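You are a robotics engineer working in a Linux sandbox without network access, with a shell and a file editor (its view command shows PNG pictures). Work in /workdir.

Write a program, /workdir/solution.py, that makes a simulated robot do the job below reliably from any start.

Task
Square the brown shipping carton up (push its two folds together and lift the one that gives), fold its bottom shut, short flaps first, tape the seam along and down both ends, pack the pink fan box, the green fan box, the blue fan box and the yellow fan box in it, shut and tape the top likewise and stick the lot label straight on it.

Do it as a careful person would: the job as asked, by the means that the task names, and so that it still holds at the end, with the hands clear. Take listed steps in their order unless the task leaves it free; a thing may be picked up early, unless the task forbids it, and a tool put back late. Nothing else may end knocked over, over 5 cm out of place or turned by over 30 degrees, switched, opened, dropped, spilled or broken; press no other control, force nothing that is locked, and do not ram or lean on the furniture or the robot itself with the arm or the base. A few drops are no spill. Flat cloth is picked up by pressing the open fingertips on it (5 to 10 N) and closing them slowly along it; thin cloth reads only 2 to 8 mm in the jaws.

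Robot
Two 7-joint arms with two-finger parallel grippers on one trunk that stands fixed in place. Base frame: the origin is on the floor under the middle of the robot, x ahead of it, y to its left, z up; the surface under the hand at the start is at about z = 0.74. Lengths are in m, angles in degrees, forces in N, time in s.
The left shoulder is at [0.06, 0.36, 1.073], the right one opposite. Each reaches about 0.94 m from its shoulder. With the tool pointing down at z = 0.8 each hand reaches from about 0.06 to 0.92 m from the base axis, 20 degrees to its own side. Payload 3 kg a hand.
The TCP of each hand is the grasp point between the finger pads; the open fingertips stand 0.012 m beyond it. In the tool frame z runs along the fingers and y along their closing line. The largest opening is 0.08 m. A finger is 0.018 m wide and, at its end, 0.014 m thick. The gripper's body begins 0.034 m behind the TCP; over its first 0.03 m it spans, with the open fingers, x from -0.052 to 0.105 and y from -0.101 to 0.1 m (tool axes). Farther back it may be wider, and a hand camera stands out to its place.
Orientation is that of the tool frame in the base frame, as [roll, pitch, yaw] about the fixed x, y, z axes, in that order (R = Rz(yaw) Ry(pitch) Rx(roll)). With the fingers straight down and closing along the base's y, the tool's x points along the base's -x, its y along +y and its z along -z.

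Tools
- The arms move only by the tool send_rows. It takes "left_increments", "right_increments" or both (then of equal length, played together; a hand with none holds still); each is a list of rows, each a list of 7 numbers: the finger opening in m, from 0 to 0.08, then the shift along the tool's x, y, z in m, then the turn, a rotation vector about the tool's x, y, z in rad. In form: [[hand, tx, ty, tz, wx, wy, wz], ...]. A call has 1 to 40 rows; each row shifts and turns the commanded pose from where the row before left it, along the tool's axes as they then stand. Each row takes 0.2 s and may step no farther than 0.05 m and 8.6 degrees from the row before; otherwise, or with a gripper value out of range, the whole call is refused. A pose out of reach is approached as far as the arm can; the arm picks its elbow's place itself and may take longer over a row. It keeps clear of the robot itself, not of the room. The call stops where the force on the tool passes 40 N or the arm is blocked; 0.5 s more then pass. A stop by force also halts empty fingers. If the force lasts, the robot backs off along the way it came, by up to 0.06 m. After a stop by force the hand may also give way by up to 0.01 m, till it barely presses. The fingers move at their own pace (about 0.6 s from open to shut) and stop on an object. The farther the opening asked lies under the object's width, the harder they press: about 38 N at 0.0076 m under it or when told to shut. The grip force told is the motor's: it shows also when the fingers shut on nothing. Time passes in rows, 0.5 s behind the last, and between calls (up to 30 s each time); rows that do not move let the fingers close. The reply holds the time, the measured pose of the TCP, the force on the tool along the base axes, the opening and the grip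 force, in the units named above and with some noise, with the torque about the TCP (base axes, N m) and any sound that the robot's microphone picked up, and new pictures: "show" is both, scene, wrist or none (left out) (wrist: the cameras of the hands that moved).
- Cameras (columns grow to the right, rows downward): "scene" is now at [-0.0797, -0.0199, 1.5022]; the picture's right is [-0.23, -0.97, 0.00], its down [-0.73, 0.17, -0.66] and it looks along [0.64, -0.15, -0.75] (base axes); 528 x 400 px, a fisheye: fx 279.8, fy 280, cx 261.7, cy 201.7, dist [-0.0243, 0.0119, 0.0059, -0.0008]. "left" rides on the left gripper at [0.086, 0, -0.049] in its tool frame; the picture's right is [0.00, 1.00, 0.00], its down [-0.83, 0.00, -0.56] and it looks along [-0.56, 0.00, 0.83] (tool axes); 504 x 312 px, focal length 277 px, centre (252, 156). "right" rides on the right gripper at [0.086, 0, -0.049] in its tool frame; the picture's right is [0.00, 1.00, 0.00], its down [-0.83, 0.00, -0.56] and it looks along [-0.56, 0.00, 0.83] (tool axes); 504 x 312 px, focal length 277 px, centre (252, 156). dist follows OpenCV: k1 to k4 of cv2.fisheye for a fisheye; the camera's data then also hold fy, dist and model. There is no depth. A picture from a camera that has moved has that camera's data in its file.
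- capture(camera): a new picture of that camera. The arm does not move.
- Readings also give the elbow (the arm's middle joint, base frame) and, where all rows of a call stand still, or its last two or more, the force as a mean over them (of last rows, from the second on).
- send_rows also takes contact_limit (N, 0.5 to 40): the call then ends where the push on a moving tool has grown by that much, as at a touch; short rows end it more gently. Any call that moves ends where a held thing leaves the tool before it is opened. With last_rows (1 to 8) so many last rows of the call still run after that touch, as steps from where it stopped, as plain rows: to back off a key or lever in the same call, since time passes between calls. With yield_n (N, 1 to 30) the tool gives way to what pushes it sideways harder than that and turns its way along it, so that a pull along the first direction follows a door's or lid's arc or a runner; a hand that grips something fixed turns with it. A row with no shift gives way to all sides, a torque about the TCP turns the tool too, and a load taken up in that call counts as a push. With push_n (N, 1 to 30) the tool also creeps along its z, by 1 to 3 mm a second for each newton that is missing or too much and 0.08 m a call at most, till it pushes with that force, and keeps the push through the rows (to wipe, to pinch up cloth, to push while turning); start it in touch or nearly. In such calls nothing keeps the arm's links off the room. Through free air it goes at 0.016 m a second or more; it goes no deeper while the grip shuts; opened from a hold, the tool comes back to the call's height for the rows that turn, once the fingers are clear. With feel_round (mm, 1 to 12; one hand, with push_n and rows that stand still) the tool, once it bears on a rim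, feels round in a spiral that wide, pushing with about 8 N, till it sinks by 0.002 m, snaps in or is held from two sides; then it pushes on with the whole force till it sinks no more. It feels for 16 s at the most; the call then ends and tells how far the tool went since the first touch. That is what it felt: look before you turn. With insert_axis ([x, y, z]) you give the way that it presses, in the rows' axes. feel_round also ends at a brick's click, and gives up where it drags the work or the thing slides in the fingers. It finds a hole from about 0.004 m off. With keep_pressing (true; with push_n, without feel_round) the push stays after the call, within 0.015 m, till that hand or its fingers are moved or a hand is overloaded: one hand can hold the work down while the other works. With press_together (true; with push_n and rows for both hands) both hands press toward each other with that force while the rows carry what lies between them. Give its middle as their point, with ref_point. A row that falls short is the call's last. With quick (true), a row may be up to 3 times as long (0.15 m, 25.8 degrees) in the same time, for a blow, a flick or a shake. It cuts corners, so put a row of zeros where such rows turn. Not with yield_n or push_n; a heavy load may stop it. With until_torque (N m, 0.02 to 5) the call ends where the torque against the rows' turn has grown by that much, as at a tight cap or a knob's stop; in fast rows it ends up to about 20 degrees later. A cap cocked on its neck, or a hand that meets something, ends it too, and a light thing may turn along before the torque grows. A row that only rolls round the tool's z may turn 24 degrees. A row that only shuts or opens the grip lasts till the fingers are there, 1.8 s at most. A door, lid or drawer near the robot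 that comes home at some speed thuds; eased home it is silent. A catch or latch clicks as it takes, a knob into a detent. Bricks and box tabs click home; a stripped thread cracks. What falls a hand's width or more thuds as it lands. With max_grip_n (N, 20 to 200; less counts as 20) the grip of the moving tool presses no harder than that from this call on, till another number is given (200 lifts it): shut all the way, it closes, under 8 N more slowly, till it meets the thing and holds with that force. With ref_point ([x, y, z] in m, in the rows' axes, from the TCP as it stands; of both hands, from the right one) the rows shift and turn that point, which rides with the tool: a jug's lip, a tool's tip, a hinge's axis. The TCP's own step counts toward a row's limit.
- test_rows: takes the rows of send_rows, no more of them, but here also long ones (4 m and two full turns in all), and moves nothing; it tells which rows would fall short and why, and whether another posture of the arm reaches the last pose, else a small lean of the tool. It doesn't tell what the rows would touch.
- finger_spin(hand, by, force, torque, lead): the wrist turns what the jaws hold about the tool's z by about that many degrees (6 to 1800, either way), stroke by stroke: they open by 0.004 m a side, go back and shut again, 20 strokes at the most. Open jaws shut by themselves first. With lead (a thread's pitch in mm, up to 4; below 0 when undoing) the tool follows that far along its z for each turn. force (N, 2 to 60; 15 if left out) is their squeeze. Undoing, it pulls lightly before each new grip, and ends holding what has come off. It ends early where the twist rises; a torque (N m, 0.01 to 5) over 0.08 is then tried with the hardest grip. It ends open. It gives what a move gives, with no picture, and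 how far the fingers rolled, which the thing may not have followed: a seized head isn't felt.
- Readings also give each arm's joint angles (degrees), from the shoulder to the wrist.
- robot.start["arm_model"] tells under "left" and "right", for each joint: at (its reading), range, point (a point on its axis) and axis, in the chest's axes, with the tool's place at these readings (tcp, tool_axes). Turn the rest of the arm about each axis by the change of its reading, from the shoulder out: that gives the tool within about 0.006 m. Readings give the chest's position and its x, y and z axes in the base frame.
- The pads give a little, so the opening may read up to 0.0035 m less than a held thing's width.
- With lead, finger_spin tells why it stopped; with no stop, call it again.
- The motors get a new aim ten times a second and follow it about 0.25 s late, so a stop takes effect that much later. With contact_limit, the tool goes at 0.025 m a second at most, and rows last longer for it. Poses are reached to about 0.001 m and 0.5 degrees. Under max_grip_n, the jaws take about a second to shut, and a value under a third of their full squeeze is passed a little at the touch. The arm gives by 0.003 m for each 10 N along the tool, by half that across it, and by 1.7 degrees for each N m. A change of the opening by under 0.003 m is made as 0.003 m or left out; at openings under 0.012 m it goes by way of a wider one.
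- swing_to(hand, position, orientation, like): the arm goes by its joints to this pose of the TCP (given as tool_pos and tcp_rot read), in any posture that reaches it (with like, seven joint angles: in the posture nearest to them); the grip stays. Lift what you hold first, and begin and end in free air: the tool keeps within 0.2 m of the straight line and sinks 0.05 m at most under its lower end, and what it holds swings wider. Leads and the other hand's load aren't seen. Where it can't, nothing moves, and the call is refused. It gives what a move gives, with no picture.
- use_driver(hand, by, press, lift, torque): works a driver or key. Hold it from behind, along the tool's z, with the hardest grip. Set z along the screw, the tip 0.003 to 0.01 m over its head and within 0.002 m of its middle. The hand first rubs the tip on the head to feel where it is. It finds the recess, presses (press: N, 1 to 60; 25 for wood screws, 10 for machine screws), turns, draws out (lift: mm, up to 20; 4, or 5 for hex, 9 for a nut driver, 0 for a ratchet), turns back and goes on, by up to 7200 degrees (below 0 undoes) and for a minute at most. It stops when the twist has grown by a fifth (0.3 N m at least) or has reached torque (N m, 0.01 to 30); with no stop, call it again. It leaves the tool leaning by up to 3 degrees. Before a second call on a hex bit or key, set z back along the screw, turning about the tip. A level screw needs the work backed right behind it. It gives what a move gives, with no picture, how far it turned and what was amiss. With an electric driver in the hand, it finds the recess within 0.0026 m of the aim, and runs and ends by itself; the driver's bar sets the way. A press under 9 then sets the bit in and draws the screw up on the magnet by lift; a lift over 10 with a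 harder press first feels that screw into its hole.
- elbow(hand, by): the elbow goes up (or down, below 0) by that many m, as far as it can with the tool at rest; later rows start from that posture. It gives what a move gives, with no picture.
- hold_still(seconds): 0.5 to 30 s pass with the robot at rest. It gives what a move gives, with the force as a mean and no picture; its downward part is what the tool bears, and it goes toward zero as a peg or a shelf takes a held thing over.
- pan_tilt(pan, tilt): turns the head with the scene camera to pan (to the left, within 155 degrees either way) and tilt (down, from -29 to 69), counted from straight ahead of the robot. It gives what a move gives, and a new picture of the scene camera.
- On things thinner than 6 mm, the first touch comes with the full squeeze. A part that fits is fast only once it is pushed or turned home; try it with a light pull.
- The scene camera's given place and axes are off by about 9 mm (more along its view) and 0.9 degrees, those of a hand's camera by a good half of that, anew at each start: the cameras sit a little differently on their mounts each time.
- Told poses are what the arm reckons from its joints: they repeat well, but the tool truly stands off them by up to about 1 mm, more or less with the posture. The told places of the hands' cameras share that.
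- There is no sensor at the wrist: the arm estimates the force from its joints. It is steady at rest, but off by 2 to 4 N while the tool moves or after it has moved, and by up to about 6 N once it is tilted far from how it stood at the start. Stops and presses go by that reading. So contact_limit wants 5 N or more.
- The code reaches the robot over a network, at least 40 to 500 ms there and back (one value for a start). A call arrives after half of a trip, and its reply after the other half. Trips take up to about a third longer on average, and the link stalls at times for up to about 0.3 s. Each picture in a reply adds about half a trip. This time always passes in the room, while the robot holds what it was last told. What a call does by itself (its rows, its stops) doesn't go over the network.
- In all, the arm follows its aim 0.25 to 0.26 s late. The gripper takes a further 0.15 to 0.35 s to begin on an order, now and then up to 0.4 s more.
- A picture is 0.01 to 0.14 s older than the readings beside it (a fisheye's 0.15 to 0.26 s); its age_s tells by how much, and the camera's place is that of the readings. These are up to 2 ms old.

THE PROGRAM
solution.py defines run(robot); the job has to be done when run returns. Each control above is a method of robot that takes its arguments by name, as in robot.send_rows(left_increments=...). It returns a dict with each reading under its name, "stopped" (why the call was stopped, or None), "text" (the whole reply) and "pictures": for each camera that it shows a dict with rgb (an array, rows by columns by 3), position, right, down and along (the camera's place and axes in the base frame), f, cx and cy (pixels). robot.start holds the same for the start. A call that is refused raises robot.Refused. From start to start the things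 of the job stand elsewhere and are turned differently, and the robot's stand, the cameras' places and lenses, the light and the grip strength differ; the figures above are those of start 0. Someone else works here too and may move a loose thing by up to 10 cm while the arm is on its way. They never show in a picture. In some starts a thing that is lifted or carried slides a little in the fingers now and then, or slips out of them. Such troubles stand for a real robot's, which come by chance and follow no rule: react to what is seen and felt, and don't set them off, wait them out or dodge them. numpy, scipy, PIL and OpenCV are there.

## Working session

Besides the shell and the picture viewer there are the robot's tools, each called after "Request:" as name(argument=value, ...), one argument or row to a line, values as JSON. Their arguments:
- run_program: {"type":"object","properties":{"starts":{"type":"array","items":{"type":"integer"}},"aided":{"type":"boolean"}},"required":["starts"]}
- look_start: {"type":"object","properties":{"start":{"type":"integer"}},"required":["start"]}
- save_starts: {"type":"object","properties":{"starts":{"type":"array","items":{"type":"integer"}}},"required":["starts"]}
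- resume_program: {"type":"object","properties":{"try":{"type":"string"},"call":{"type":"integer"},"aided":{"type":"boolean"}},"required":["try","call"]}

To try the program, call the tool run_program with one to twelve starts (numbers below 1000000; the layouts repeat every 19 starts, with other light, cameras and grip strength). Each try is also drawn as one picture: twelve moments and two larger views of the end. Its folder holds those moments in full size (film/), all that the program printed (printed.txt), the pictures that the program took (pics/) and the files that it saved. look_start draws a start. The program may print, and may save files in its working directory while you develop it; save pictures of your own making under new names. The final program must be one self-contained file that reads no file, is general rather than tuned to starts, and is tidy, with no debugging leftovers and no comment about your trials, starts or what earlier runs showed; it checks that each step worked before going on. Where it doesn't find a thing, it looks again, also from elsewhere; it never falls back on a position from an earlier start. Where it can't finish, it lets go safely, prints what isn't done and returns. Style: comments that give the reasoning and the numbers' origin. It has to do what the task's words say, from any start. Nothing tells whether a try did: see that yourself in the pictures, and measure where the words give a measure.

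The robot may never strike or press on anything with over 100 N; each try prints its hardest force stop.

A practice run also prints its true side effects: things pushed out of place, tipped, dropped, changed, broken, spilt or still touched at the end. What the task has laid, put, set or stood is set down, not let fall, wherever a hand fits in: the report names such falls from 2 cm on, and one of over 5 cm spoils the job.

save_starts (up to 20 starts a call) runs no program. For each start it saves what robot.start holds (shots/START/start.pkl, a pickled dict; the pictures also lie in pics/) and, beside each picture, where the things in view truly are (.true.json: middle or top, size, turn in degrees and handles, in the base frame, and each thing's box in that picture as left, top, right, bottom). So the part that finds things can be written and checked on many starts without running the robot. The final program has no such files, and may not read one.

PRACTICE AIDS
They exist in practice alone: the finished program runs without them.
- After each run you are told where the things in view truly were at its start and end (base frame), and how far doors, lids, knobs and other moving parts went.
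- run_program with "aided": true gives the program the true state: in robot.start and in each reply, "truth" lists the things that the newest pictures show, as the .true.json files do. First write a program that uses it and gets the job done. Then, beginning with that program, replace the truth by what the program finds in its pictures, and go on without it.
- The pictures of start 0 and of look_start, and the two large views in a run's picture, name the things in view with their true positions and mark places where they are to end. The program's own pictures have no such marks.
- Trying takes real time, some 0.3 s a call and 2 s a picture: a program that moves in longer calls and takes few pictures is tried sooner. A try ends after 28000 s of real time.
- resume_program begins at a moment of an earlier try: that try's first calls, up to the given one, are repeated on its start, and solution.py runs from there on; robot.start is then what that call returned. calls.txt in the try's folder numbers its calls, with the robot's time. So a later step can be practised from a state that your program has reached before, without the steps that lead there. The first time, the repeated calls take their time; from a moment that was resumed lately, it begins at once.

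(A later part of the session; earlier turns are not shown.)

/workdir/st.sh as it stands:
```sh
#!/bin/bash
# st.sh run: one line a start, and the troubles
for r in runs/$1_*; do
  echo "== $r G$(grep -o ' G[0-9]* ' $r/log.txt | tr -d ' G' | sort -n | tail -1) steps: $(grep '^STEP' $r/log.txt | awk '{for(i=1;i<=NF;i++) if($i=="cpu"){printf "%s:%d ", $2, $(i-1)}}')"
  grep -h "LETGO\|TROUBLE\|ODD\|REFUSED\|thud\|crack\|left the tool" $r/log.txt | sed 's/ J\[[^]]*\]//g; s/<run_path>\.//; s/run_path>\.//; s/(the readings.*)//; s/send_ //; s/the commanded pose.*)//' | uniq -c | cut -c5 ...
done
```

```bash
cd /workdir && ls && wc -l src/*.py && ./st.sh 106 | head -120
```

```text
L.py
S.py
aik.py
col.py
dbg.py
dev.py
e1.py
e10.py
e100.py
e101.py
e102.py
e103.py
e104.py
e11.py
e12.py
e13.py
e14.py
e15.py
e16.py
e17.py
e18.py
e19.py
e2.py
e20.py
e21.py
e22.py
e23.py
e24.py
e25.py
e26.py
e2_turn.py
e3.py
e4.py
e5.py
e6.py
e7.py
e8.py
e9.py
ed.py
edge.py
ex.py
k1.py
k10.py
k11.py
k12.py
k13.py
k14.py
k15.py
k16.py
k17.py
k18.py
k19.py
k2.py
k20.py
k21.py
k22.py
k23.py
k24.py
k25.py
k26.py
k27.py
k28.py
k29.py
k3.py
k30.py
k31.py
k32.py
k33.py
k34.py
k35.py
k36.py
k37.py
k38.py
k39.py
k4.py
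k40.py
k41.py
k42.py
k43.py
k44.py
k45.py
k46.py
k47.py
k48.py
k49.py
k5.py
k50.py
k51.py
k6.py
k60.py
k61.py
k62.py
k63.py
k64.py
k7.py
k8.py
k9.py
kin.py
last.sh
lay.py
lay0.pkl
lg.sh
lib0.py
lib1.py
lib2.py
lib3.py
lib4.py
lib5.py
lint.py
lq.sh
lt.sh
mk.sh
mont.py
off.py
p1.py
p2.py
p3.py
p4.py
pics
runs
shots
solution.py
src
st.sh
start0
tile.py
v
viz.py
works.pkl
x1.py
x10.py
x11.py
x12.py
x13.py
x14.py
x2.py
x3.py
x4.py
x5.py
x6.py
x7.py
x70.py
x8.py
x9.py
   197 src/a_base.py
   220 src/b_vision.py
   154 src/c_rig.py
   194 src/d_things.py
   282 src/e_poses.py
   266 src/f_plan.py
   846 src/g_job.py
  2159 total
== runs/106_start21 G18 steps: 0:0 1:47 
  1 LETGO Trouble: a move ended early (stopped in row 4 (right hand): the force on the tool passed its limit at 40 N  ['square_up:1663', 'raise_fold:1687', 'move:535']
  1 LETGO Trouble: the left arm cannot reach [ 0.65 -0.2   0.86] ['square_up:1663', 'raise_fold:1678', 'fly:1396']
  2 LETGO Trouble: the left arm cannot reach [ 0.64 -0.2   0.86] ['square_up:1663', 'raise_fold:1678', 'fly:1396']
  1 TROUBLE the left arm cannot reach [ 0.64 -0.2   0.86]
== runs/106_start24 G27 steps: 0:0 1:48 2:196 3:252 4:297 5:340 
  1 LETGO Trouble: a move ended early (stopped in row 29 (left hand): the force on the tool passed its limit at 46 N  ['tape:1993', 'tape_from_left:1960', 'start_strip:1944']
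  1   510.9 tape>pick_gun:1865 R [ 0.626 -0.614  0.832] F[-2  1  0] o0.009   STOP stopped in row 8 (right hand): the held thing left the tool; the commanded pose is now the measured one
  1 LETGO Trouble: a move ended early (stopped in row 29 (left hand): the force on the tool passed its limit at 45 N  ['tape:1993', 'tape_from_left:1960', 'start_strip:1944']
  1   689.6 tape>measure_hold:1875 R [ 0.573 -0.564  1.157] F[0 1 1] o0.000 thud  STOP stopped in row 11 (right hand): the held thing left the tool; the commanded pose is now the measure
  1 LETGO Dropped: a move ended early (stopped in row 11 (right hand): the held thing left the tool;  ['tape:1985', 'measure_hold:1875', 'move:535']
  1 LETGO Trouble: the tape gun was not found ['tape:1983', 'pick_gun:1856', 'sight_gun:1846']
  1 TROUBLE the tape gun was not found
== runs/106_start25 G21 steps: 0:0 1:48 2:217 3:263 4:306 5:347 
  3 LETGO Trouble: a move ended early (stopped in row 29 (left hand): the force on the tool passed its limit at 46 N  ['tape:1993', 'tape_from_left:1960', 'start_strip:1944']
  1 LETGO Trouble: a move ended early (stopped in row 29 (left hand): the force on the tool passed its limit at 44 N  ['tape:1993', 'tape_from_left:1960', 'start_strip:1944']
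  1 TROUBLE a move ended early (stopped in row 29 (left hand): the force on the tool passed its limit at 44 N 
== runs/106_start26 G31 steps: 0:0 1:49 2:279 3:325 4:369 5:411 
  1 LETGO Trouble: a move ended early (stopped in row 29 (left hand): the force on the tool passed its limit at 48 N  ['tape:1993', 'tape_from_left:1960', 'start_strip:1944']
  8   REFUSED swing_to the robot refused a call (it found no way there; nothing moved)
  1 TROUBLE the right arm finds no way to [ 0.67 -0.68  1.3 ]
== runs/106_start27 G37 steps: 0:0 1:54 2:284 3:334 4:380 5:424 
  2 LETGO Trouble: a move ended early (stopped in row 29 (left hand): the force on the tool passed its limit at 47 N  ['tape:1993', 'tape_from_left:1960', 'start_strip:1944']
  1 LETGO Trouble: the carton is not where it was ['tape:1993', 'tape_from_left:1960', 'start_strip:1944']
  1 LETGO Trouble: a move ended early (stopped in row 29 (left hand): the force on the tool passed its limit at 50 N  ['tape:1993', 'tape_from_left:1960', 'start_strip:1944']
  1 TROUBLE a move ended early (stopped in row 29 (left hand): the force on the tool passed its limit at 50 N 
== runs/106_start28 G40 steps: 0:0 1:50 2:189 3:236 4:280 5:323 6:689 7:736 8:784 9:855 10:923 11:991 12:1050 13:1098 14:1147 15:1379 16:1503 
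  1 LETGO Trouble: the tape does not stick ['tape:1993', 'tape_from_left:1960', 'start_strip:1954']
== runs/106_start29 G27 steps: 0:0 1:54 2:202 3:254 4:299 5:344 
  1 LETGO Trouble: a move ended early (stopped in row 29 (left hand): the force on the tool passed its limit at 47 N  ['tape:1993', 'tape_from_left:1960', 'start_strip:1944']
  1 LETGO Trouble: a move ended early (stopped in row 29 (left hand): the force on the tool passed its limit at 48 N  ['tape:1993', 'tape_from_left:1960', 'start_strip:1944']
  2 LETGO Trouble: a move ended early (stopped in row 29 (left hand): the force on the tool passed its limit at 47 N  ['tape:1993', 'tape_from_left:1960', 'start_strip:1944']
  1 TROUBLE a move ended early (stopped in row 29 (left hand): the force on the tool passed its limit at 47 N 
== runs/106_start35 G40 steps: 0:0 1:51 2:365 3:411 4:455 5:498 6:722 7:769 8:817 
  1 LETGO Trouble: a move ended early (stopped in row 1 (left hand): the arm was blocked (forearm on something outside);  ['pack:2018', 'lay_in:2045', 'grip:539']
  3 LETGO NoRoom: there is no room for sliding a fan box ['pack:2020', 'move_box:1600', 'slide_box:1583']
  1 TROUBLE there is no room for sliding a fan box
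```

```bash
cd /workdir && cat src/e_poses.py
```

```text
# ---------------------------------------------------------------- the hands' poses for each piece of work
# In these, `side` is +1 for the left hand or end and -1 for the right one. A finger's edge is 0.009 from its middle.

EDGE = 0.009
CLEAR_Z = 1.1  # hands swing about above the leaflet and the carton's tallest stance, both about 1.01
PARK = {"left": Pose(np.array([0.40, 0.40, 1.14]), down(-50)), "right": Pose(np.array([0.36, -0.58, 1.16]), down(40))}


def gaze(target, yaw, distance, lean=0):
    """Turns the hand's camera, which looks 34 degrees off the fingers, on a point."""
    R = down(yaw, lean)
    return Pose(target - distance * leaning(heading(yaw), 34 + lean) - R @ [0.086, 0, -0.049], R, 0.08)


def watching(side, spot, height=0.87):
    """Sees the carton, top and end wall, from beyond one end, and leaves the head its view."""
    return gaze(np.append(spot[:2], height), spot[2] + 90 + 90 * side, 0.42, 8)


def dragging(start, goal, share, height, offset=(0, 0)):
    """Both hands' shut fingers on a carton that is dragged, about a point off its middle; they are abreast half way.

    The left hand leans for more reach, and the right one turns its thin side to it.
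    """
    middle = axes(shifted(start + (goal - start) * share, *offset), height)[0]
    across = 80 + (goal[2] - start[2]) * (share - 0.5)
    left, right = (middle + side * 0.09 * heading(across) for side in (1, -1))
    away = heading(bearing(left - SHOULDER["left"]))
    return {"left": tip_at(left, frame(leaning(away, 20), away), 0.0, -EDGE), "right": tip_at(right, down(across), 0.0)}


def at_fold(side, spot, along, height, lean, flank):
    """A point of the fingers' flank (x, z in the tool's frame) at a fold of the carton; the hand leans to the left."""
    middle, e, f = axes(spot, height)
    R = frame(leaning(-e, lean), side * e)
    return Pose(middle + e * along - f * 0.015 - R @ [flank[0], 0, flank[1]], R, 0.04)


END_WALL, RAISED = 0.17, 72  # up to this angle of the end walls the left fingertips have room at the lower fold


def lower_wall(angle):
    """How far along the flat carton's e the lower wall's middle lies once the end walls stand at an angle."""
    return 0.0815 - END_WALL * (1 - cosd(min(angle, RAISED)))


def leaning_over(spot, angle, radius=0.1695):
    """The right hand on the tube's upper right edge, with the end walls at an angle; `spot` is the flat carton's.

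    The fingers just touch at a radius of 0.1745 round the lower right edge; less presses the tube onto the table.
    """
    along = lower_wall(RAISED) - 0.12 - radius * cosd(angle - 4)
    return at_fold(-1, spot, along, TABLE + BOARD + radius * sind(angle - 4), 30, (0, 0))


def raising(side, spot, angle, squeeze, up=0.0):
    """The right fold goes straight up while the left hand follows the other; beyond RAISED it goes over to the left.

    From 40 degrees on the hands lean: the left one stays clear of its wall, the right one comes to rest on its edge.
    Past 81 degrees the left hand backs off, but still keeps the tube from sliding away.
    """
    lean = min(30, max(0, angle - 40))
    if side > 0:
        along = lower_wall(angle) + 0.1225 + 0.0014 * max(0, angle - 81)
        # Leaning fingertips that rub on the table dig in, so they rise by 0.002 once the wall gives them a hold.
        height = np.interp(angle, (20, 40), (0.7415, 0.7435)) + 2 * EDGE * sind(0.8 * lean)
        pose = at_fold(1, spot, along, height, 0.8 * lean, (-EDGE, 0.012))
    elif angle <= RAISED:
        pose = at_fold(-1, spot, -0.2055, max(0.7535, 0.7475 + END_WALL * sind(angle)), lean, (-EDGE, 0))
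    else:
        pose = leaning_over(spot, angle, np.interp(angle, (82, 102), (0.179, 0.1695)))  # pressed sooner, the fold jams
    return pose.moved(Z * up - side * squeeze * heading(spot[2]))


def at_end(side, point, azimuth, roll, half, tilt=6):
    """Fingertips against an end wall, `half` from the middle. Rolling from -90 to 0 turns the near side up.

    The left hand lags by 15 degrees, which lifts the far end of its body over the label feeder.
    """
    e = heading(azimuth)
    up = rot(e, roll - 15 * (side > 0)) @ Z
    tilt *= cosd(roll)
    R = frame(-side * e * cosd(tilt) - up * sind(tilt), up)
    return tip_at(point + side * e * half + up * EDGE, R, 0.02, EDGE)


class Turn(NamedTuple):
    """A quarter turn: the grip (towards the robot, up) from the carton's middle, and how far beyond the work spot it lands."""
    before: Stance
    after: Stance
    grip: tuple
    beyond: float
    tilt: float  # the hands rise to this as they set the carton down, to keep the wrists off the table's things


TURNS = (Turn(TUBE, BOTTOM_UP, (0.02, 0.061), 0, 6), Turn(BOTTOM_UP, ON_SIDE, (0.02, 0.0235), 0.043, 6),
         Turn(ON_SIDE, UPRIGHT, (0.028, 0.058), 0, 25))
TURN_Z = 1.02  # the carton's far corner swings 0.22 under the grip
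CLASPED = 0.1175  # the fingertips' distance from the middle of a carton that they carry


def landing(turn, work):
    return np.append(work[:2] + axes(work)[2][:2] * turn.beyond, work[2])


def turn_grips(turn, start, goal):
    near, up = turn.grip
    return (axes(start, turn.before.height + up)[0] - axes(start)[2] * near,
            axes(goal, turn.after.height + near + 0.0005)[0] + axes(goal)[2] * up)


# Heights of the short flaps' hinges, of the long flaps' hinges and of the shut flaps' face.
LEVELS = {BOTTOM_UP: (0.923, 0.927, 0.929), UPRIGHT: (0.841, 0.843, 0.845)}
HINGE_ALONG, HINGE_ACROSS = 0.122, 0.087


def inside(spot, z, along, across=0.027, roll=0, opening=None):
    """Fingers down, closing along the seam. At 0.027 across, camera and body just fit between the long flaps."""
    middle, e, f = axes(spot, z)
    return Pose(middle + e * along + f * across, frame(leaning(e, roll), -f), opening)


def on_short_flap(side, spot, inward, height):
    """The back of the inner finger, 0.054 from the TCP, inside and above a short bottom flap's hinge."""
    return inside(spot, LEVELS[BOTTOM_UP][0] + height + 0.012, side * (HINGE_ALONG - inward + 0.054), opening=0.08)


def at_corner(side, spot, inward, height, across, roll, opening=0.08, far=False):
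    """From beyond an end, one finger on the short top flap (the near one, or the far one's pad), one by the far flap."""
    middle, e, f = axes(spot, LEVELS[UPRIGHT][0] + height)
    up = rot(e, roll) @ Z
    R = frame(-side * e * cosd(20) - up * sind(20), up)
    finger = (opening / 2 if far else -opening / 2 - 0.014) * np.sign(R[:, 1] @ f)
    return tip_at(middle + side * e * (HINGE_ALONG - inward) + f * across, R, opening, -EDGE, finger)


def on_long_flap(side, spot, stance, angle, radius=0.062, off=0.0):
    """Fingertips on a long flap that stands at an angle: the left hand has the near one, the right hand the far one.

    Each hand keeps to its own side, for the arms to pass, and they lean apart as their fingertips come together.
    """
    middle, e, f = axes(spot, LEVELS[stance][1])
    inward = side * f
    normal = Z * sind(angle) - inward * cosd(angle)
    tip = middle + side * e * 0.025 - inward * HINGE_ACROSS + (inward * sind(angle) + Z * cosd(angle)) * radius
    R = rot(normal, 15 * cosd(angle)) @ frame(leaning(inward, min(25, 5 + angle / 3)), -inward)
    return tip_at(tip + normal * (0.002 + off), R, 0.06, -EDGE if angle < 65 else EDGE)


def holding(spot, stance, along, angle, off=0.0):
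    """The left hand astride the seam, leaning out of the gun's way, a finger on each long flap as these stand at an angle.

    Fingers that had to slide on the flaps would jam them like an arch or drag the carton along. So the hand turns and
    shuts to keep each finger on one point of its flap, 0.074 from the hinge and 0.023 before or behind the hand's middle.
    """
    across = HINGE_ACROSS - 0.074 * sind(angle)
    middle, e, _ = axes(spot, LEVELS[stance][2] + 0.074 * cosd(angle) + off)
    away = -heading(spot[2] + bearing((across, 0.023)))
    return tip_at(middle + e * along, frame(leaning(away, 40), away), min(0.08, 2 * math.hypot(across, 0.023)), -EDGE)


def standing_by(spot, stance):
    """Where the left hand waits while the gun passes. It leans in line with its arm, for an unmistakable posture."""
    middle, e, f = axes(spot, LEVELS[stance][2] + 0.06)
    point = middle + e * 0.02 - f * 0.18
    away = heading(bearing(point - SHOULDER["left"]))
    return tip_at(point, frame(leaning(away, 28), away), 0.08, -EDGE)


# The jaws hold the gun's handle; a `hold` is the gun's pitch in them and the TCP's x and z in the gun's frame.
NOMINAL_HOLD = (85, -0.1255, 0)  # the handle's tail then just swings past the palm
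NOSE, ROLLER, ROLLER_RADIUS = np.array([0.1535, -0.017, -0.029]), np.array([0.1415, -0.0505, 0]), 0.012
# The tape sticks under 4 N, but the handle pries the jaws open at 0.032 N m per N of grip. Going up an end, the gun's
# weight helps, the more the farther it leans over the carton; going down, it would hinder. So each end gets a strip that
# starts low on it. CLIMB has the roller's depths, the leans at which the gun's side plate clears the edge, and shares of
# the angle by which the hand turns against the gun. That keeps growing, as pried jaws press only while they open.
CLIMB = (0.051, 11.5, 0.3), (0.051, 11.5, 0.55), (0.042, 14.3, 0.8), (0.035, 16.8, 0.9), (0.025, 20, 0.95), (0.008, 21, 1)
STEEP = -70  # the gun's pitch at the corner
ON_SEAM = ROLLER_RADIUS - 0.004  # the flaps give by about this much


def gun_holding(hold):
    return Pose(np.array([hold[1], -0.017, hold[2]]), rot(Y, -hold[0]) @ down(0), 0.0)


def pivoting(spot, hold, pitch):
    """The hand on the handle while the gun, nose on the table, is pitched up and turns in the loose jaws.

    Part of the turn comes from leaning the hand, which saves reach; but the more the gun then leans, the more it droops.
    """
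    def hand(pitch, share):
        lean, lever = max(0, pitch - 15) * share, gun_holding(hold).position - NOSE
        return Pose(place(rot(Y, pitch - lean) @ lever + NOSE + Z * GUN_Z, spot), down(spot[2], lean), 0.0)

    shares = np.arange(0.2, 0.55, 0.05)
    return hand(pitch, next((s for s in shares if posture("right", *hand(hold[0], s).moved(Z * 0.06)[:2])[1] >= 4), shares[-1]))


def rolling(spot, stance, hold, along, height, pitch, push=0):
    """The gun's roller at a place by the seam, pressing down with `push`. At a pitch of 0 its nose points along e."""
    middle, e, f = axes(spot, LEVELS[stance][2] + height)
    gun, hand = rot(f, pitch) @ np.column_stack([e, Z, f]), gun_holding(hold)
    lever = gun @ (ROLLER - hand.position)
    # Measured give in m per N: the arm's and the card's, and the wrist's across the long lever of the gun.
    soft = np.cross(f, unit(lever))
    return Pose(middle + e * along - lever - push * (0.0007 * Z + 0.0029 * soft * soft[2]), gun @ hand.R, 0.0)


def gun_approach(spot, stance, hold):
    """From the right, over the raised flaps, to beside the left end.

    It starts nearer the robot, to stay in reach, and ends farther from it, to let the left hand in.
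    """
    way = (-0.27, 0.04, -55, 0.1), (-0.15, 0.08, -55, 0.06), (0, 0.08, -55, 0), (0.17, 0.075, -60, 0), (0.19, 0.01, -72, -0.07)
    return [rolling(spot, stance, hold, *key).moved(-nearer * axes(spot)[2]) for *key, nearer in way]


def gun_turning(spot, stance, hold):
    """The gun hangs beyond the right end and turns half round, the way that the wrist's last joint allows."""
    return [rolling(shifted(spot, -0.2, 0, turn), stance, hold, 0, 0.06, -85) for turn in (0, 90, 180)]


def up_the_end(spot, stance, hold, grip):
    """The roller's way up the end at the spot's head, which gives by 0.003, and over the seam.

    4 N take 3 degrees of the wrist's give, and a grip of 22 N has to be pried by 12 degrees more. At the top the push is
    eased and the roller lifted, since pried jaws would leave it behind the edge.
    """
    gun, most = partial(rolling, spot, stance, hold), np.interp(grip, (22, 36), (17, 9))
    path = []
    for depth, lean, share in (*CLIMB, (*CLIMB[-1][:2], 0)):
        pose = gun(HALF_LENGTH + ROLLER_RADIUS - 0.003, -depth, lean - 90)
        path.append(pose._replace(R=rot(axes(spot)[2], -most * share) @ pose.R))
    return [*path, gun(0.137, 0.012, STEEP), gun(0.128, 0.026, STEEP), gun(0.11, 0.026, STEEP)]


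# The held gun is shown to the left camera above the work, where both arms reach well. The camera looks along the
# side plate, which then hides nothing.
SHOWING = {"left": gaze(np.array([0.36, -0.31, 1.19]), -105, 0.3, 21),
           "right": rolling((0.36, -0.2, 90), BOTTOM_UP, NOMINAL_HOLD, -0.06, 0.11, -55)}

# A `grip` on a fan box: camera at its tail (0) or head (180), TCP beyond its middle, lean, TCP's height.
PACKING_GRIPS = [(flip, 0.018, 0, 0.771) for flip in (0, 180)]
OTHER_GRIPS = [(flip, offset, lean, z) for lean in (0, 12, -12, 24, -24) for z in (0.771, 0.776)
               for offset in (0.016, -0.016, 0.034, -0.034) for flip in (0, 180)]


def on_box(spot, grip):
    flip, offset, lean, z = grip
    return Pose(np.append(spot[:2], z) + heading(spot[2] + flip) * offset, down(spot[2] + flip, lean), 0.066)


def box_holding(values):
    """The hand in a box's frame: the TCP beyond its middle, the TCP's height, and how far the box has tilted."""
    return on_box((0, 0, 0), (0, values[0], values[2], values[1]))


def with_label(tip, direction, slope, opening):
    """Fingers along a direction and sloping down, one above and one below the label; the camera is on their right."""
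    return tip_at(tip, frame(leaning(direction, 90 - slope), np.cross(direction, Z)), opening)


def peeling(label, pulled, opening=0.0):
    """Pinches the label 0.015 in from its loose end and peels it at 50 degrees; `pulled` is below 0 on the way in."""
    middle, u, _ = axes(label, LABEL_Z + 0.006)
    way = u if pulled < 0 else u * (1 - cosd(50)) + Z * sind(50)
    return with_label(middle - u * (LABEL_HALF[0] - 0.015) + way * pulled, u, 36 + min(6, max(0, pulled * 400)), opening)


LABEL_ACROSS = 0.043  # the middle of the far top flap, where the leaflet shows the label


def laying(spot, along, height, opening=0.0):
    middle, e, f = axes(spot, LEVELS[UPRIGHT][2] + height)
    return with_label(middle + f * LABEL_ACROSS + e * along, -e, 55, opening)


def dabbing(spot, along, height):
    middle, e, f = axes(spot, LEVELS[UPRIGHT][2] + height)
    return tip_at(middle + f * LABEL_ACROSS + e * along, frame(leaning(e, 25), -e), 0.03, EDGE)
```

```bash
cd /workdir && sed -n 1,430p src/g_job.py
```

```text
# ---------------------------------------------------------------- the job

OPEN, FOLDED, SHUT = (0, 0, 0, 0), (88, 50, 88, 50), (90, 90, 90, 90)
# For each box in turn: the end it goes to, where it is set down, and where its inner side is then pushed to.
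PLACES = ((-1, 0.027, 0.07), (1, 0.027, 0.07), (-1, 0.027, 0.024), (1, 0.022, None))
# Each hand sees its half of the table from three sides: the point looked at, and the headings.
VIEWS = {"left": ((0.54, 0.08, TABLE), (-170, -80, 30)), "right": ((0.54, -0.35, TABLE), (170, 80, -30))}


def apart(spot, other):
    """How far two spots differ; a turn counts as the way of a point 0.1 out."""
    return np.linalg.norm((spot - other)[:2]) + 0.1 * abs(math.radians(wrap(spot[2] - other[2])))


def aligned(spot, like):
    """The spot of a thing that looks the same from both ends, with the heading nearer to that of another."""
    return np.append(spot[:2], like[2] + wrap(spot[2] - like[2], 180))


def within_reach(hand, pose):
    """A pose in free air, drawn towards the shoulder till the arm reaches it at ease."""
    inward = heading(bearing(SHOULDER[hand] - pose.position))
    poses = [pose.moved(inward * distance) for distance in np.arange(0, 0.25, 0.02)]
    return next((near for near in poses if posture(hand, near.position, near.R)[1] >= MARGIN), pose)


def joints_for(hand, pose, wrist=None):
    """The best posture for a pose, or the one whose last joint is nearest to an angle."""
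    options = [joints for joints, _ in postures(hand, pose.position, pose.R)]
    if not options:
        raise Trouble(f"the {hand} arm cannot reach {pose.position.round(2)}")
    return options[0] if wrist is None else min(options, key=lambda joints: abs(joints[6] - wrist))


def both(make, *keys):
    """The two hands' paths through the poses `make(side, *key)`."""
    return {hand: [make(side, *key) for key in keys] for hand, side in SIDE.items()}


def found(thing, share=0.5):
    """A rightly placed shape finds edges under 0.7 to 1 of its outline, a wrong one under far less."""
    return thing.match > share and thing.evidence >= 12


class Job:
    def __init__(self, robot):
        self.rig = Rig(robot)
        self.table = self.carton = self.gun = self.label = self.leaflet = self.work = None  # spots
        self.boxes = {}  # the spots of the fan boxes that are still on the table
        self.stance, self.skew, self.flaps = None, 0, OPEN  # the flat carton has no stance
        self.pictures = []  # those of the latest look
        self.gun_home, self.gun_out, self.hold = None, False, NOMINAL_HOLD  # it is out from being lifted till it is back home
        self.label_on = "feeder"  # then "hand", then "carton"
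        self.put_back = None  # how to get rid of what a hand holds, should trouble come

    # ------------------------------------------------------------ getting about

    def swing(self, **goals):
        """Swings each hand to its (pose, posture). One that finds no way tries again when the other has moved."""
        barred = [hand for hand, goal in goals.items() if not self.rig.swing(hand, *goal)]
        for hand in barred:
            if not self.rig.swing(hand, *goals[hand]):
                raise Trouble(f"the {hand} arm finds no way to {goals[hand][0].position.round(2)}")

    def glide(self, step=0.04, **poses):
        """Straight through free air; an arm that winds itself up to a joint's end on the way swings the rest."""
        try:
            self.rig.move(**poses, step=step)
        except FellShort:
            self.swing(**{hand: (pose, joints_for(hand, pose)) for hand, pose in poses.items()})

    def rise(self, *hands, to=CLEAR_Z):
        low = {hand: within_reach(hand, self.rig.aim[hand].raised(to)) for hand in hands if self.rig.aim[hand].position[2] < to - 0.005}
        if low:
            self.glide(**low)

    def fly(self, over=CLEAR_Z, wrist=None, **paths):
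        """Up to a height, through free air and down to the start of each hand's path, and along it."""
        self.rise(*paths, to=over)
        starts = {hand: path if isinstance(path, Pose) else path[0] for hand, path in paths.items()}
        self.swing(**{hand: (within_reach(hand, pose.raised(max(over, pose.position[2]))), joints_for(hand, pose, wrist))
                      for hand, pose in starts.items()})
        self.rig.move(**paths)

    def park(self, *hands):
        away = {hand: PARK[hand] for hand in hands if np.linalg.norm(self.rig.aim[hand].position - PARK[hand].position) > 0.005}
        if away:
            self.fly(**away)

    def let_go(self):
        """After trouble the hands draw back along their fingers, put back what they hold and go to their parking places."""
        rig = self.rig
        for hand in HANDS:
            with contextlib.suppress(Trouble):
                pose = rig.aim[hand] = rig.pose(hand).opened(rig.aim[hand].opening)
                if pose.position[2] < CLEAR_Z - 0.005:
                    rig.move(**{hand: pose.moved(Z * 0.01 - pose.R[:, 2] * 0.03)}, step=0.01, loose=True)
        if self.put_back:
            with contextlib.suppress(Dropped):
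                self.put_back()
            self.put_back = None
        for hand in HANDS:
            with contextlib.suppress(Trouble):
                self.park(hand)

    # ------------------------------------------------------------ looking

    def outlooks(self):
        """Pictures of the table from one place after another, for as long as they are asked for."""
        self.park(*HANDS)
        yield self.rig.picture("scene")
        for hand, (target, yaws) in VIEWS.items():
            for yaw in yaws:
                self.fly(**{hand: gaze(np.array(target), yaw, 0.48)})
                yield self.rig.picture(hand)
            self.park(hand)

    def locate(self, what, finder, pictures=()):
        """Searches the whole table for a thing, in the given pictures and then in new ones."""
        for picture in itertools.chain(pictures, self.outlooks()):
            with contextlib.suppress(Trouble):
                thing = finder(picture, self.table)
                fit([thing], [picture])
                if found(thing):
                    self.park(*HANDS)
                    return thing
        raise Trouble(f"{what} was not found")

    def locate_box(self, colour, pictures=()):
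        """Of a box's two headings, the one nearer to ahead suits the wrist's last joint."""
        box = self.locate(f"the {colour} fan box", partial(find_box, colour), pictures)
        box.values[2] = wrap(box.values[2] + 10, 180) - 10
        return box

    def refit(self, thing, *cameras, steps=(0.02, 0.02, 10), variants=((),)):
        """Fits a thing to new pictures. Someone may have moved it by 0.1 m, so the search starts all round."""
        self.pictures = [self.rig.picture(name) for name in cameras]
        shifts = (0, -0.04, 0.04, -0.08, 0.08)
        guesses = [(*shifted(thing.spot, along, left), *more) for along in shifts for left in shifts for more in variants]
        search(thing, self.pictures, guesses, steps)
        fit([thing], self.pictures)
        return found(thing)

    def still_there(self, thing, *cameras):
        """From close up a camera sees so little of a thing that a search would slide along it, so it is only fitted."""
        fit([thing], [self.rig.picture(name) for name in cameras], (0.01, 0.005, 0.003))
        return found(thing)

    def survey(self):
        """Finds everything, and learns how the cameras sit on their mounts from seeing it all from many sides."""
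        self.rig.call("pan_tilt", pan=-12, tilt=48)
        pictures = list(self.outlooks())
        self.table = find_table(pictures[0])
        carton = self.locate("the flat carton", find_flat_carton, pictures)
        gun, label = self.locate("the tape gun", find_gun, pictures), self.locate("the label", find_label, pictures)
        boxes = [self.locate_box(colour, pictures) for colour in BOX_COLOURS]
        if crease_side(carton.spot, pictures[:1]) < 0:
            carton.values[2] += 180
        fit([carton, gun, label, *boxes], pictures, (0.03, 0.02, 0.008, 0.004), list(self.rig.cameras.values()))
        self.table = find_table(pictures[0])
        leaflet = find_leaflet(pictures[0], self.table)
        fit([leaflet], pictures[:1])
        self.carton, self.gun, self.label, self.leaflet = carton.spot, gun.spot, label.spot, leaflet.spot
        self.carton[2] = 85 + wrap(self.carton[2] - 85)
        self.boxes, self.gun_home = {box.colour: box.spot for box in boxes}, self.gun

    def carton_shape(self):
        if self.stance is None:
            return lying("card", FLAT_CARTON, self.carton)
        return made_up(self.stance, self.carton, self.flaps, self.skew)

    def measure(self):
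        """Looks at the carton with the head and from beyond both ends, and takes its spot, skew and flaps from that."""
        flat = self.stance is None
        for turn in (0, -30, 30):
            carton = self.carton_shape()
            seen_as = (*self.carton[:2], (85 if flat else self.carton[2]) + turn)
            views = {hand: within_reach(hand, watching(side, seen_as, 0.8 if flat else 0.87)) for hand, side in SIDE.items()}
            self.fly(left=views["left"].opened(0 if self.label_on == "hand" else 0.08), right=views["right"])
            steps = (0.02, 0.02, 10) if flat else (0.02, 0.02, 10, 0 if self.stance.shut else 8, 20, 20, 20, 20)
            skews = [(skew,) for skew in (0, 25, 50, 70, 85)] if self.stance == TUBE else [()]  # it may have sunk back
            if self.refit(carton, "scene", *HANDS, steps=steps, variants=skews):
                break
        else:
            if not flat:
                raise Trouble("the carton does not stand as it should")
            carton = self.locate("the flat carton", find_flat_carton)
        self.carton = aligned(carton.spot, self.carton)
        if not flat:
            self.skew, self.flaps = carton.values[3], np.minimum(carton.values[4:], 90)

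    def confirm(self):
        """A last look before the hands touch the carton."""
        carton = self.carton_shape()
        carton.spread[3:] = 1
        if not (self.refit(carton, "scene") or self.refit(carton, "scene", *HANDS)) or apart(carton.spot, self.carton) > 0.02:
            raise Trouble("the carton is not where it was")

    # ------------------------------------------------------------ making room

    def fixed_blocks(self):
        """What has to stay where it is."""
        return feeder_blocks(self.label) + leaflet_blocks(self.leaflet) + gun_blocks(self.gun)

    def blocks_around(self, colour):
        """All that lies on the table but one box."""
        others = [box_block(spot) for other, spot in self.boxes.items() if other != colour]
        return self.fixed_blocks() + others + [carton_block(self.carton, self.stance)]

    def pick_box(self, colour, choose):
        """Grips a fan box as `choose(spot)` says, looking at it from above and again just before the fingers go round it."""
        rig = self.rig
        for _ in range(6):
            grip = choose(self.boxes[colour])
            self.fly(left=on_box(self.boxes[colour], grip).raised(0.9))
            for z, look in ((0.9, self.refit), (0.815, self.still_there)):
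                spot = self.boxes[colour]
                rig.move(left=[on_box(spot, grip).raised(rig.aim["left"].position[2]), on_box(spot, grip).raised(z)])
                box = lying(colour, FAN_BOX, spot)
                seen = look(box, "left", "scene")
                self.boxes[colour] = aligned((box if seen else self.locate_box(colour)).spot, spot)
                if not seen or apart(self.boxes[colour], spot) > 0.012:
                    break
            else:
                pose = on_box(self.boxes[colour], grip)
                with contextlib.suppress(Touched):
                    rig.move(left=[pose.raised(0.81), pose], step=0.005, contact_limit=10)
                    if 0.033 < rig.grip("left", 0, 20) < 0.049:  # the box is 0.045 wide, or 0.038 on its side
                        self.put_back = partial(self.return_box, self.boxes[colour], grip)
                        return grip
                    rig.grip("left", pose.opening)
        raise Trouble(f"the {colour} fan box could not be picked up")

    def carry_box(self, pose):
        """Takes the box to a pose, level with it or higher, and turning the way that the wrist's last joint allows."""
        rig = self.rig
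        height = max(pose.position[2], rig.aim["left"].position[2])
        upward = [rig.aim["left"].raised(0.87)] if rig.aim["left"].position[2] < 0.87 else []
        rig.move(left=[*upward, within_reach("left", rig.aim["left"].raised(height))], step=0.02)
        start, over = rig.aim["left"], within_reach("left", pose.raised(height))
        change = joints_for("left", pose) - rig.joints("left")
        middle = between(start, over, 0.5)._replace(R=rot(Z, (change[6] - change[0] - change[2]) / 2) @ start.R)
        try:
            rig.move(left=[way.opened(0) for way in (middle, over, pose)], step=0.03)
        except FellShort:
            self.fly(left=pose.opened(0))
        if rig.opening("left") < 0.03:
            raise Dropped("the box has slipped out")

    def set_box_down(self, spot, grip):
        pose = on_box(spot, grip)
        self.carry_box(pose.raised(0.87))
        self.rig.move(left=pose.opened(0).raised(0.83))
        with contextlib.suppress(Touched):  # a box that has slid in the fingers meets the table sooner
            self.rig.move(left=pose.opened(0), step=0.005, contact_limit=8)
        self.rig.grip("left", pose.opening)
        self.put_back = None
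        self.rise("left")

    def return_box(self, spot, grip):
        """From anywhere, the carton included."""
        if self.rig.opening("left") > 0.03:
            self.rise("left", to=1.0)
            self.set_box_down(spot, grip)

    def slide_box(self, colour):
        """Draws a box out of a tight place with a fingertip on its top."""
        pose, shift = plan_slide(self.boxes[colour], self.table, self.blocks_around(colour))
        self.fly(left=[pose.raised(0.9), pose.moved(Z * 0.02)])
        self.rig.move(left=[pose, pose.moved(shift), pose.moved(shift + Z * 0.02)], step=0.005)

    def move_box(self, colour, taken):
        """Works towards a box lying clear of the spheres `taken`, where it is easy to pick up for packing."""
        blocks, goals = self.blocks_around(colour), []

        def choose(spot):
            grip = plan_grip(spot, OTHER_GRIPS, blocks)
            goals.append(plan_box_place(spot, grip, taken, self.table, blocks))
            return grip

        try:
            grip = self.pick_box(colour, choose)
            self.set_box_down(goals[-1], grip)
        except NoRoom:
            self.slide_box(colour)
        except Dropped:  # it is then looked for with the others
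            self.put_back = None

    def locate_boxes(self):
        self.park(*HANDS)
        scene = self.rig.picture("scene")
        self.boxes = {colour: self.locate_box(colour, [scene]).spot for colour in self.boxes}

    def clear_away(self, *uses):
        """Moves the boxes that are in the way of some uses of space, beginning with the outermost."""
        taken = np.concatenate([filled(use)[0] for use in uses])
        for _ in range(9):
            self.locate_boxes()
            in_the_way = [colour for colour, spot in self.boxes.items() if gap(taken, [box_block(spot)]) < ROOM]
            if not in_the_way:
                return
            self.move_box(max(in_the_way, key=lambda colour: self.boxes[colour][1]), taken)
        raise Trouble("the fan boxes could not be cleared away")

    def drag(self, goal, top, offset=(0, 0)):
        """Slides the carton to a spot, with both hands pressing on it down to a height."""
        def hands(*shares, z=top):
            return {hand: [dragging(self.carton, goal, share, z, offset)[hand] for share in shares] for hand in HANDS}

        self.fly(**hands(0, z=top + 0.025))
        self.confirm()
        self.rig.move(**hands(0, z=top + 0.01), step=0.005)
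        self.rig.move(**hands(0), step=0.002)
        self.rig.move(**hands(*np.linspace(0, 1, 2 + int(abs(goal[2] - self.carton[2]) / 5))[1:]), step=0.008)
        self.rig.move(**hands(1, z=top + 0.025), step=0.01)
        self.carton = goal
        self.measure()

    def make_room(self):
        """Chooses where to work, clears that of boxes and brings the flat carton to where it can be squared up."""
        blocks = self.fixed_blocks()
        self.work = plan_work(self.table, self.label, blocks)
        for _ in range(12):  # the fingers slip on the card, so a drag may go only half of its way
            goal = plan_squaring(self.carton, self.work, self.table, blocks)
            uses = [*squaring_uses(goal, self.work), *work_uses(self.work)]
            if apart(goal, self.carton) < 0.008:
                return self.clear_away(*uses)
            way = plan_drag(self.carton, goal, self.table, blocks)
            # In a turn of more than 30 degrees the arms would meet, so the hands then take a new hold.
            goal = way[0] + (way[1] - way[0]) * 30 / max(30, abs(way[1][2] - way[0][2]))
            offset = plan_press(self.carton, goal, self.table, blocks)
            swept = [flat_rims(a + (b - a) * share) for a, b in zip(way, way[1:]) for share in np.linspace(0.2, 1, 5)]
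            self.clear_away(*swept, *drag_uses(self.carton, goal, TABLE, offset), *uses)
            # The fingers are sent 0.003 to 0.007 into the card, which the arms' give makes 9 to 19 N.
            self.drag(goal, 0.7455, offset)
        raise Trouble("the flat carton could not be brought to a free place")

    # ------------------------------------------------------------ squaring and turning

    def square_up(self):
        """The creases spring back by some 45 degrees, so the walls are bent to 135, or farther if that was too little."""
        if self.stance is None:
            self.make_room()
        bend = 135
        for _ in range(4):
            if self.stance and self.skew < 5:
                return
            self.raise_fold(bend)
            if self.skew < 20:
                bend = min(155, bend + self.skew)
        raise Trouble("the carton does not stay square")

    def raise_fold(self, bend):
        """Pushes the two folds together and lifts the right one, which gives; a leaning tube is taken up where it stands."""
        rig, start, flat = self.rig, 0, self.carton
        if self.stance:
            start = 90 - self.skew
            flat = shifted(self.carton, END_WALL / 2 * cosd(start) - lower_wall(start))

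        def folds(*keys):
            return both(raising, *[(flat, *key) for key in keys])

        self.fly(**folds((start, -0.014, 0.1), (start, -0.012, 0.025)))
        self.confirm()
        rig.move(**folds((start, -0.008)), step=0.005)
        self.carton, self.stance, self.skew = shifted(flat, lower_wall(RAISED)), TUBE, 0
        # 0.009 of squeeze from each side is about 23 N, enough to start the buckling; less holds the fold later.
        rig.move(**folds((start, np.interp(start, (10, 25, 76), (0.009, 0.004, 0)))), step=0.002)
        way = ((4, 0.009), (10, 0.009), (15, 0.006), (25, 0.004), (40, 0.003), (50, 0.002), (60, 0.002), (RAISED, 0.002),
               (76, 0), (82, 0), (90, 0), (102, 0))
        rig.move(**folds(*[key for key in way if key[0] > start]), step=0.004)
        rig.move(left=[raising(1, flat, 102, -out, up) for out, up in ((0.02, 0.01), (0.05, 0.1), (0.13, 0.25))], step=0.02)
        rig.move(right=[leaning_over(flat, a) for a in np.linspace(102, bend, 6)], step=0.005)
        rig.wait(6)
        rig.move(right=[leaning_over(flat, a, 0.1775) for a in np.linspace(bend, 90, 6)] + [leaning_over(flat, 80, 0.2145)], step=0.006)
        self.measure()

    def at_ends(self, point, roll, tilt, *keys):
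        """Both hands' paths at the carton's end walls, through pairs of a height and a distance from the middle."""
        return both(at_end, *[(np.append(point[:2], z), self.carton[2], roll, half, tilt) for z, half in keys])

    def clasp(self, point, roll, tilt):
        """Takes the carton between the hands. Each is sent 0.006 into its end wall, which the arms' give makes about 13 N."""
        rig, hands = self.rig, partial(self.at_ends, point, roll, tilt)
        self.fly(**hands((CLEAR_Z, 0.19), (TURN_Z, 0.15), (point[2], 0.14)))
        self.confirm()
        rig.move(**hands((point[2], 0.131)), step=0.005)
        free = rig.force("left") - rig.force("right")
        rig.move(**hands((point[2], CLASPED)), step=0.003)
        if (rig.force("left") - rig.force("right") - free) @ heading(self.carton[2]) / 2 < 6:
            raise Trouble("the hands did not feel the carton between them")

    def unclasp(self, point, tilt):
        self.rig.move(**self.at_ends(point, 0, tilt, (point[2], 0.13)), step=0.004)
        self.rig.move(**self.at_ends(point, 0, tilt, (point[2], 0.145), (1.0, 0.16)))
        self.rig.move(**self.at_ends(point, 0, 30, (CLEAR_Z, 0.2)))
        self.measure()

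    def turn(self, turn):
        """Turns the carton's near side up, and sets it down at the work spot."""
        if self.stance == turn.after:
            return
        rig, start, goal = self.rig, self.carton, landing(turn, self.work)
        self.clear_away(*turn_uses(turn, start, goal, turn.tilt), *work_uses(self.work))
        first, last = turn_grips(turn, start, goal)
        self.clasp(first, -90, 6)
        rig.move(**both(at_end, (first + Z * 0.02, start[2], -90, CLASPED)), step=0.01)
        turning = [(np.append((first + (last - first) * share)[:2], TURN_Z), start[2] + (goal[2] - start[2]) * share,
                    90 * share - 90, CLASPED) for share in np.linspace(0, 1, 19)]
        try:
            rig.move(**both(at_end, *turning, (last + Z * 0.035, goal[2], 0, CLASPED)), step=0.02)
        except Trouble:  # it is set down as it stood before the hands let go
            rig.move(**both(at_end, turning[0], (first, start[2], -90, CLASPED)), step=0.01)
            raise
        rig.move(**both(at_end, *[(last + Z * 0.035 * (1 - share), goal[2], 0, CLASPED, 6 + (turn.tilt - 6) * min(1, share * 1.15))
                                  for share in np.linspace(0, 1, 13)[1:]]), step=0.003)
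        self.carton, self.stance, self.flaps = goal, turn.after, OPEN
        self.unclasp(last, turn.tilt)

    def fetch(self):
        """The arms have room to work on the carton only near the work spot, so one that has strayed is carried back."""
        if apart(self.carton, self.work) < 0.025:
            return
        start, work, height = self.carton, self.work, self.stance.height + 0.025
        self.clasp(axes(start, height)[0], 0, 25)
        for spot, lift, step in ((start, 0.03, 0.008), (work, 0.03, 0.008), (work, 0, 0.003)):  # it sags by half of the lift
            self.rig.move(**both(at_end, (axes(spot, height + lift)[0], spot[2], 0, CLASPED, 25)), step=step, turn=2)
        self.carton = work
```

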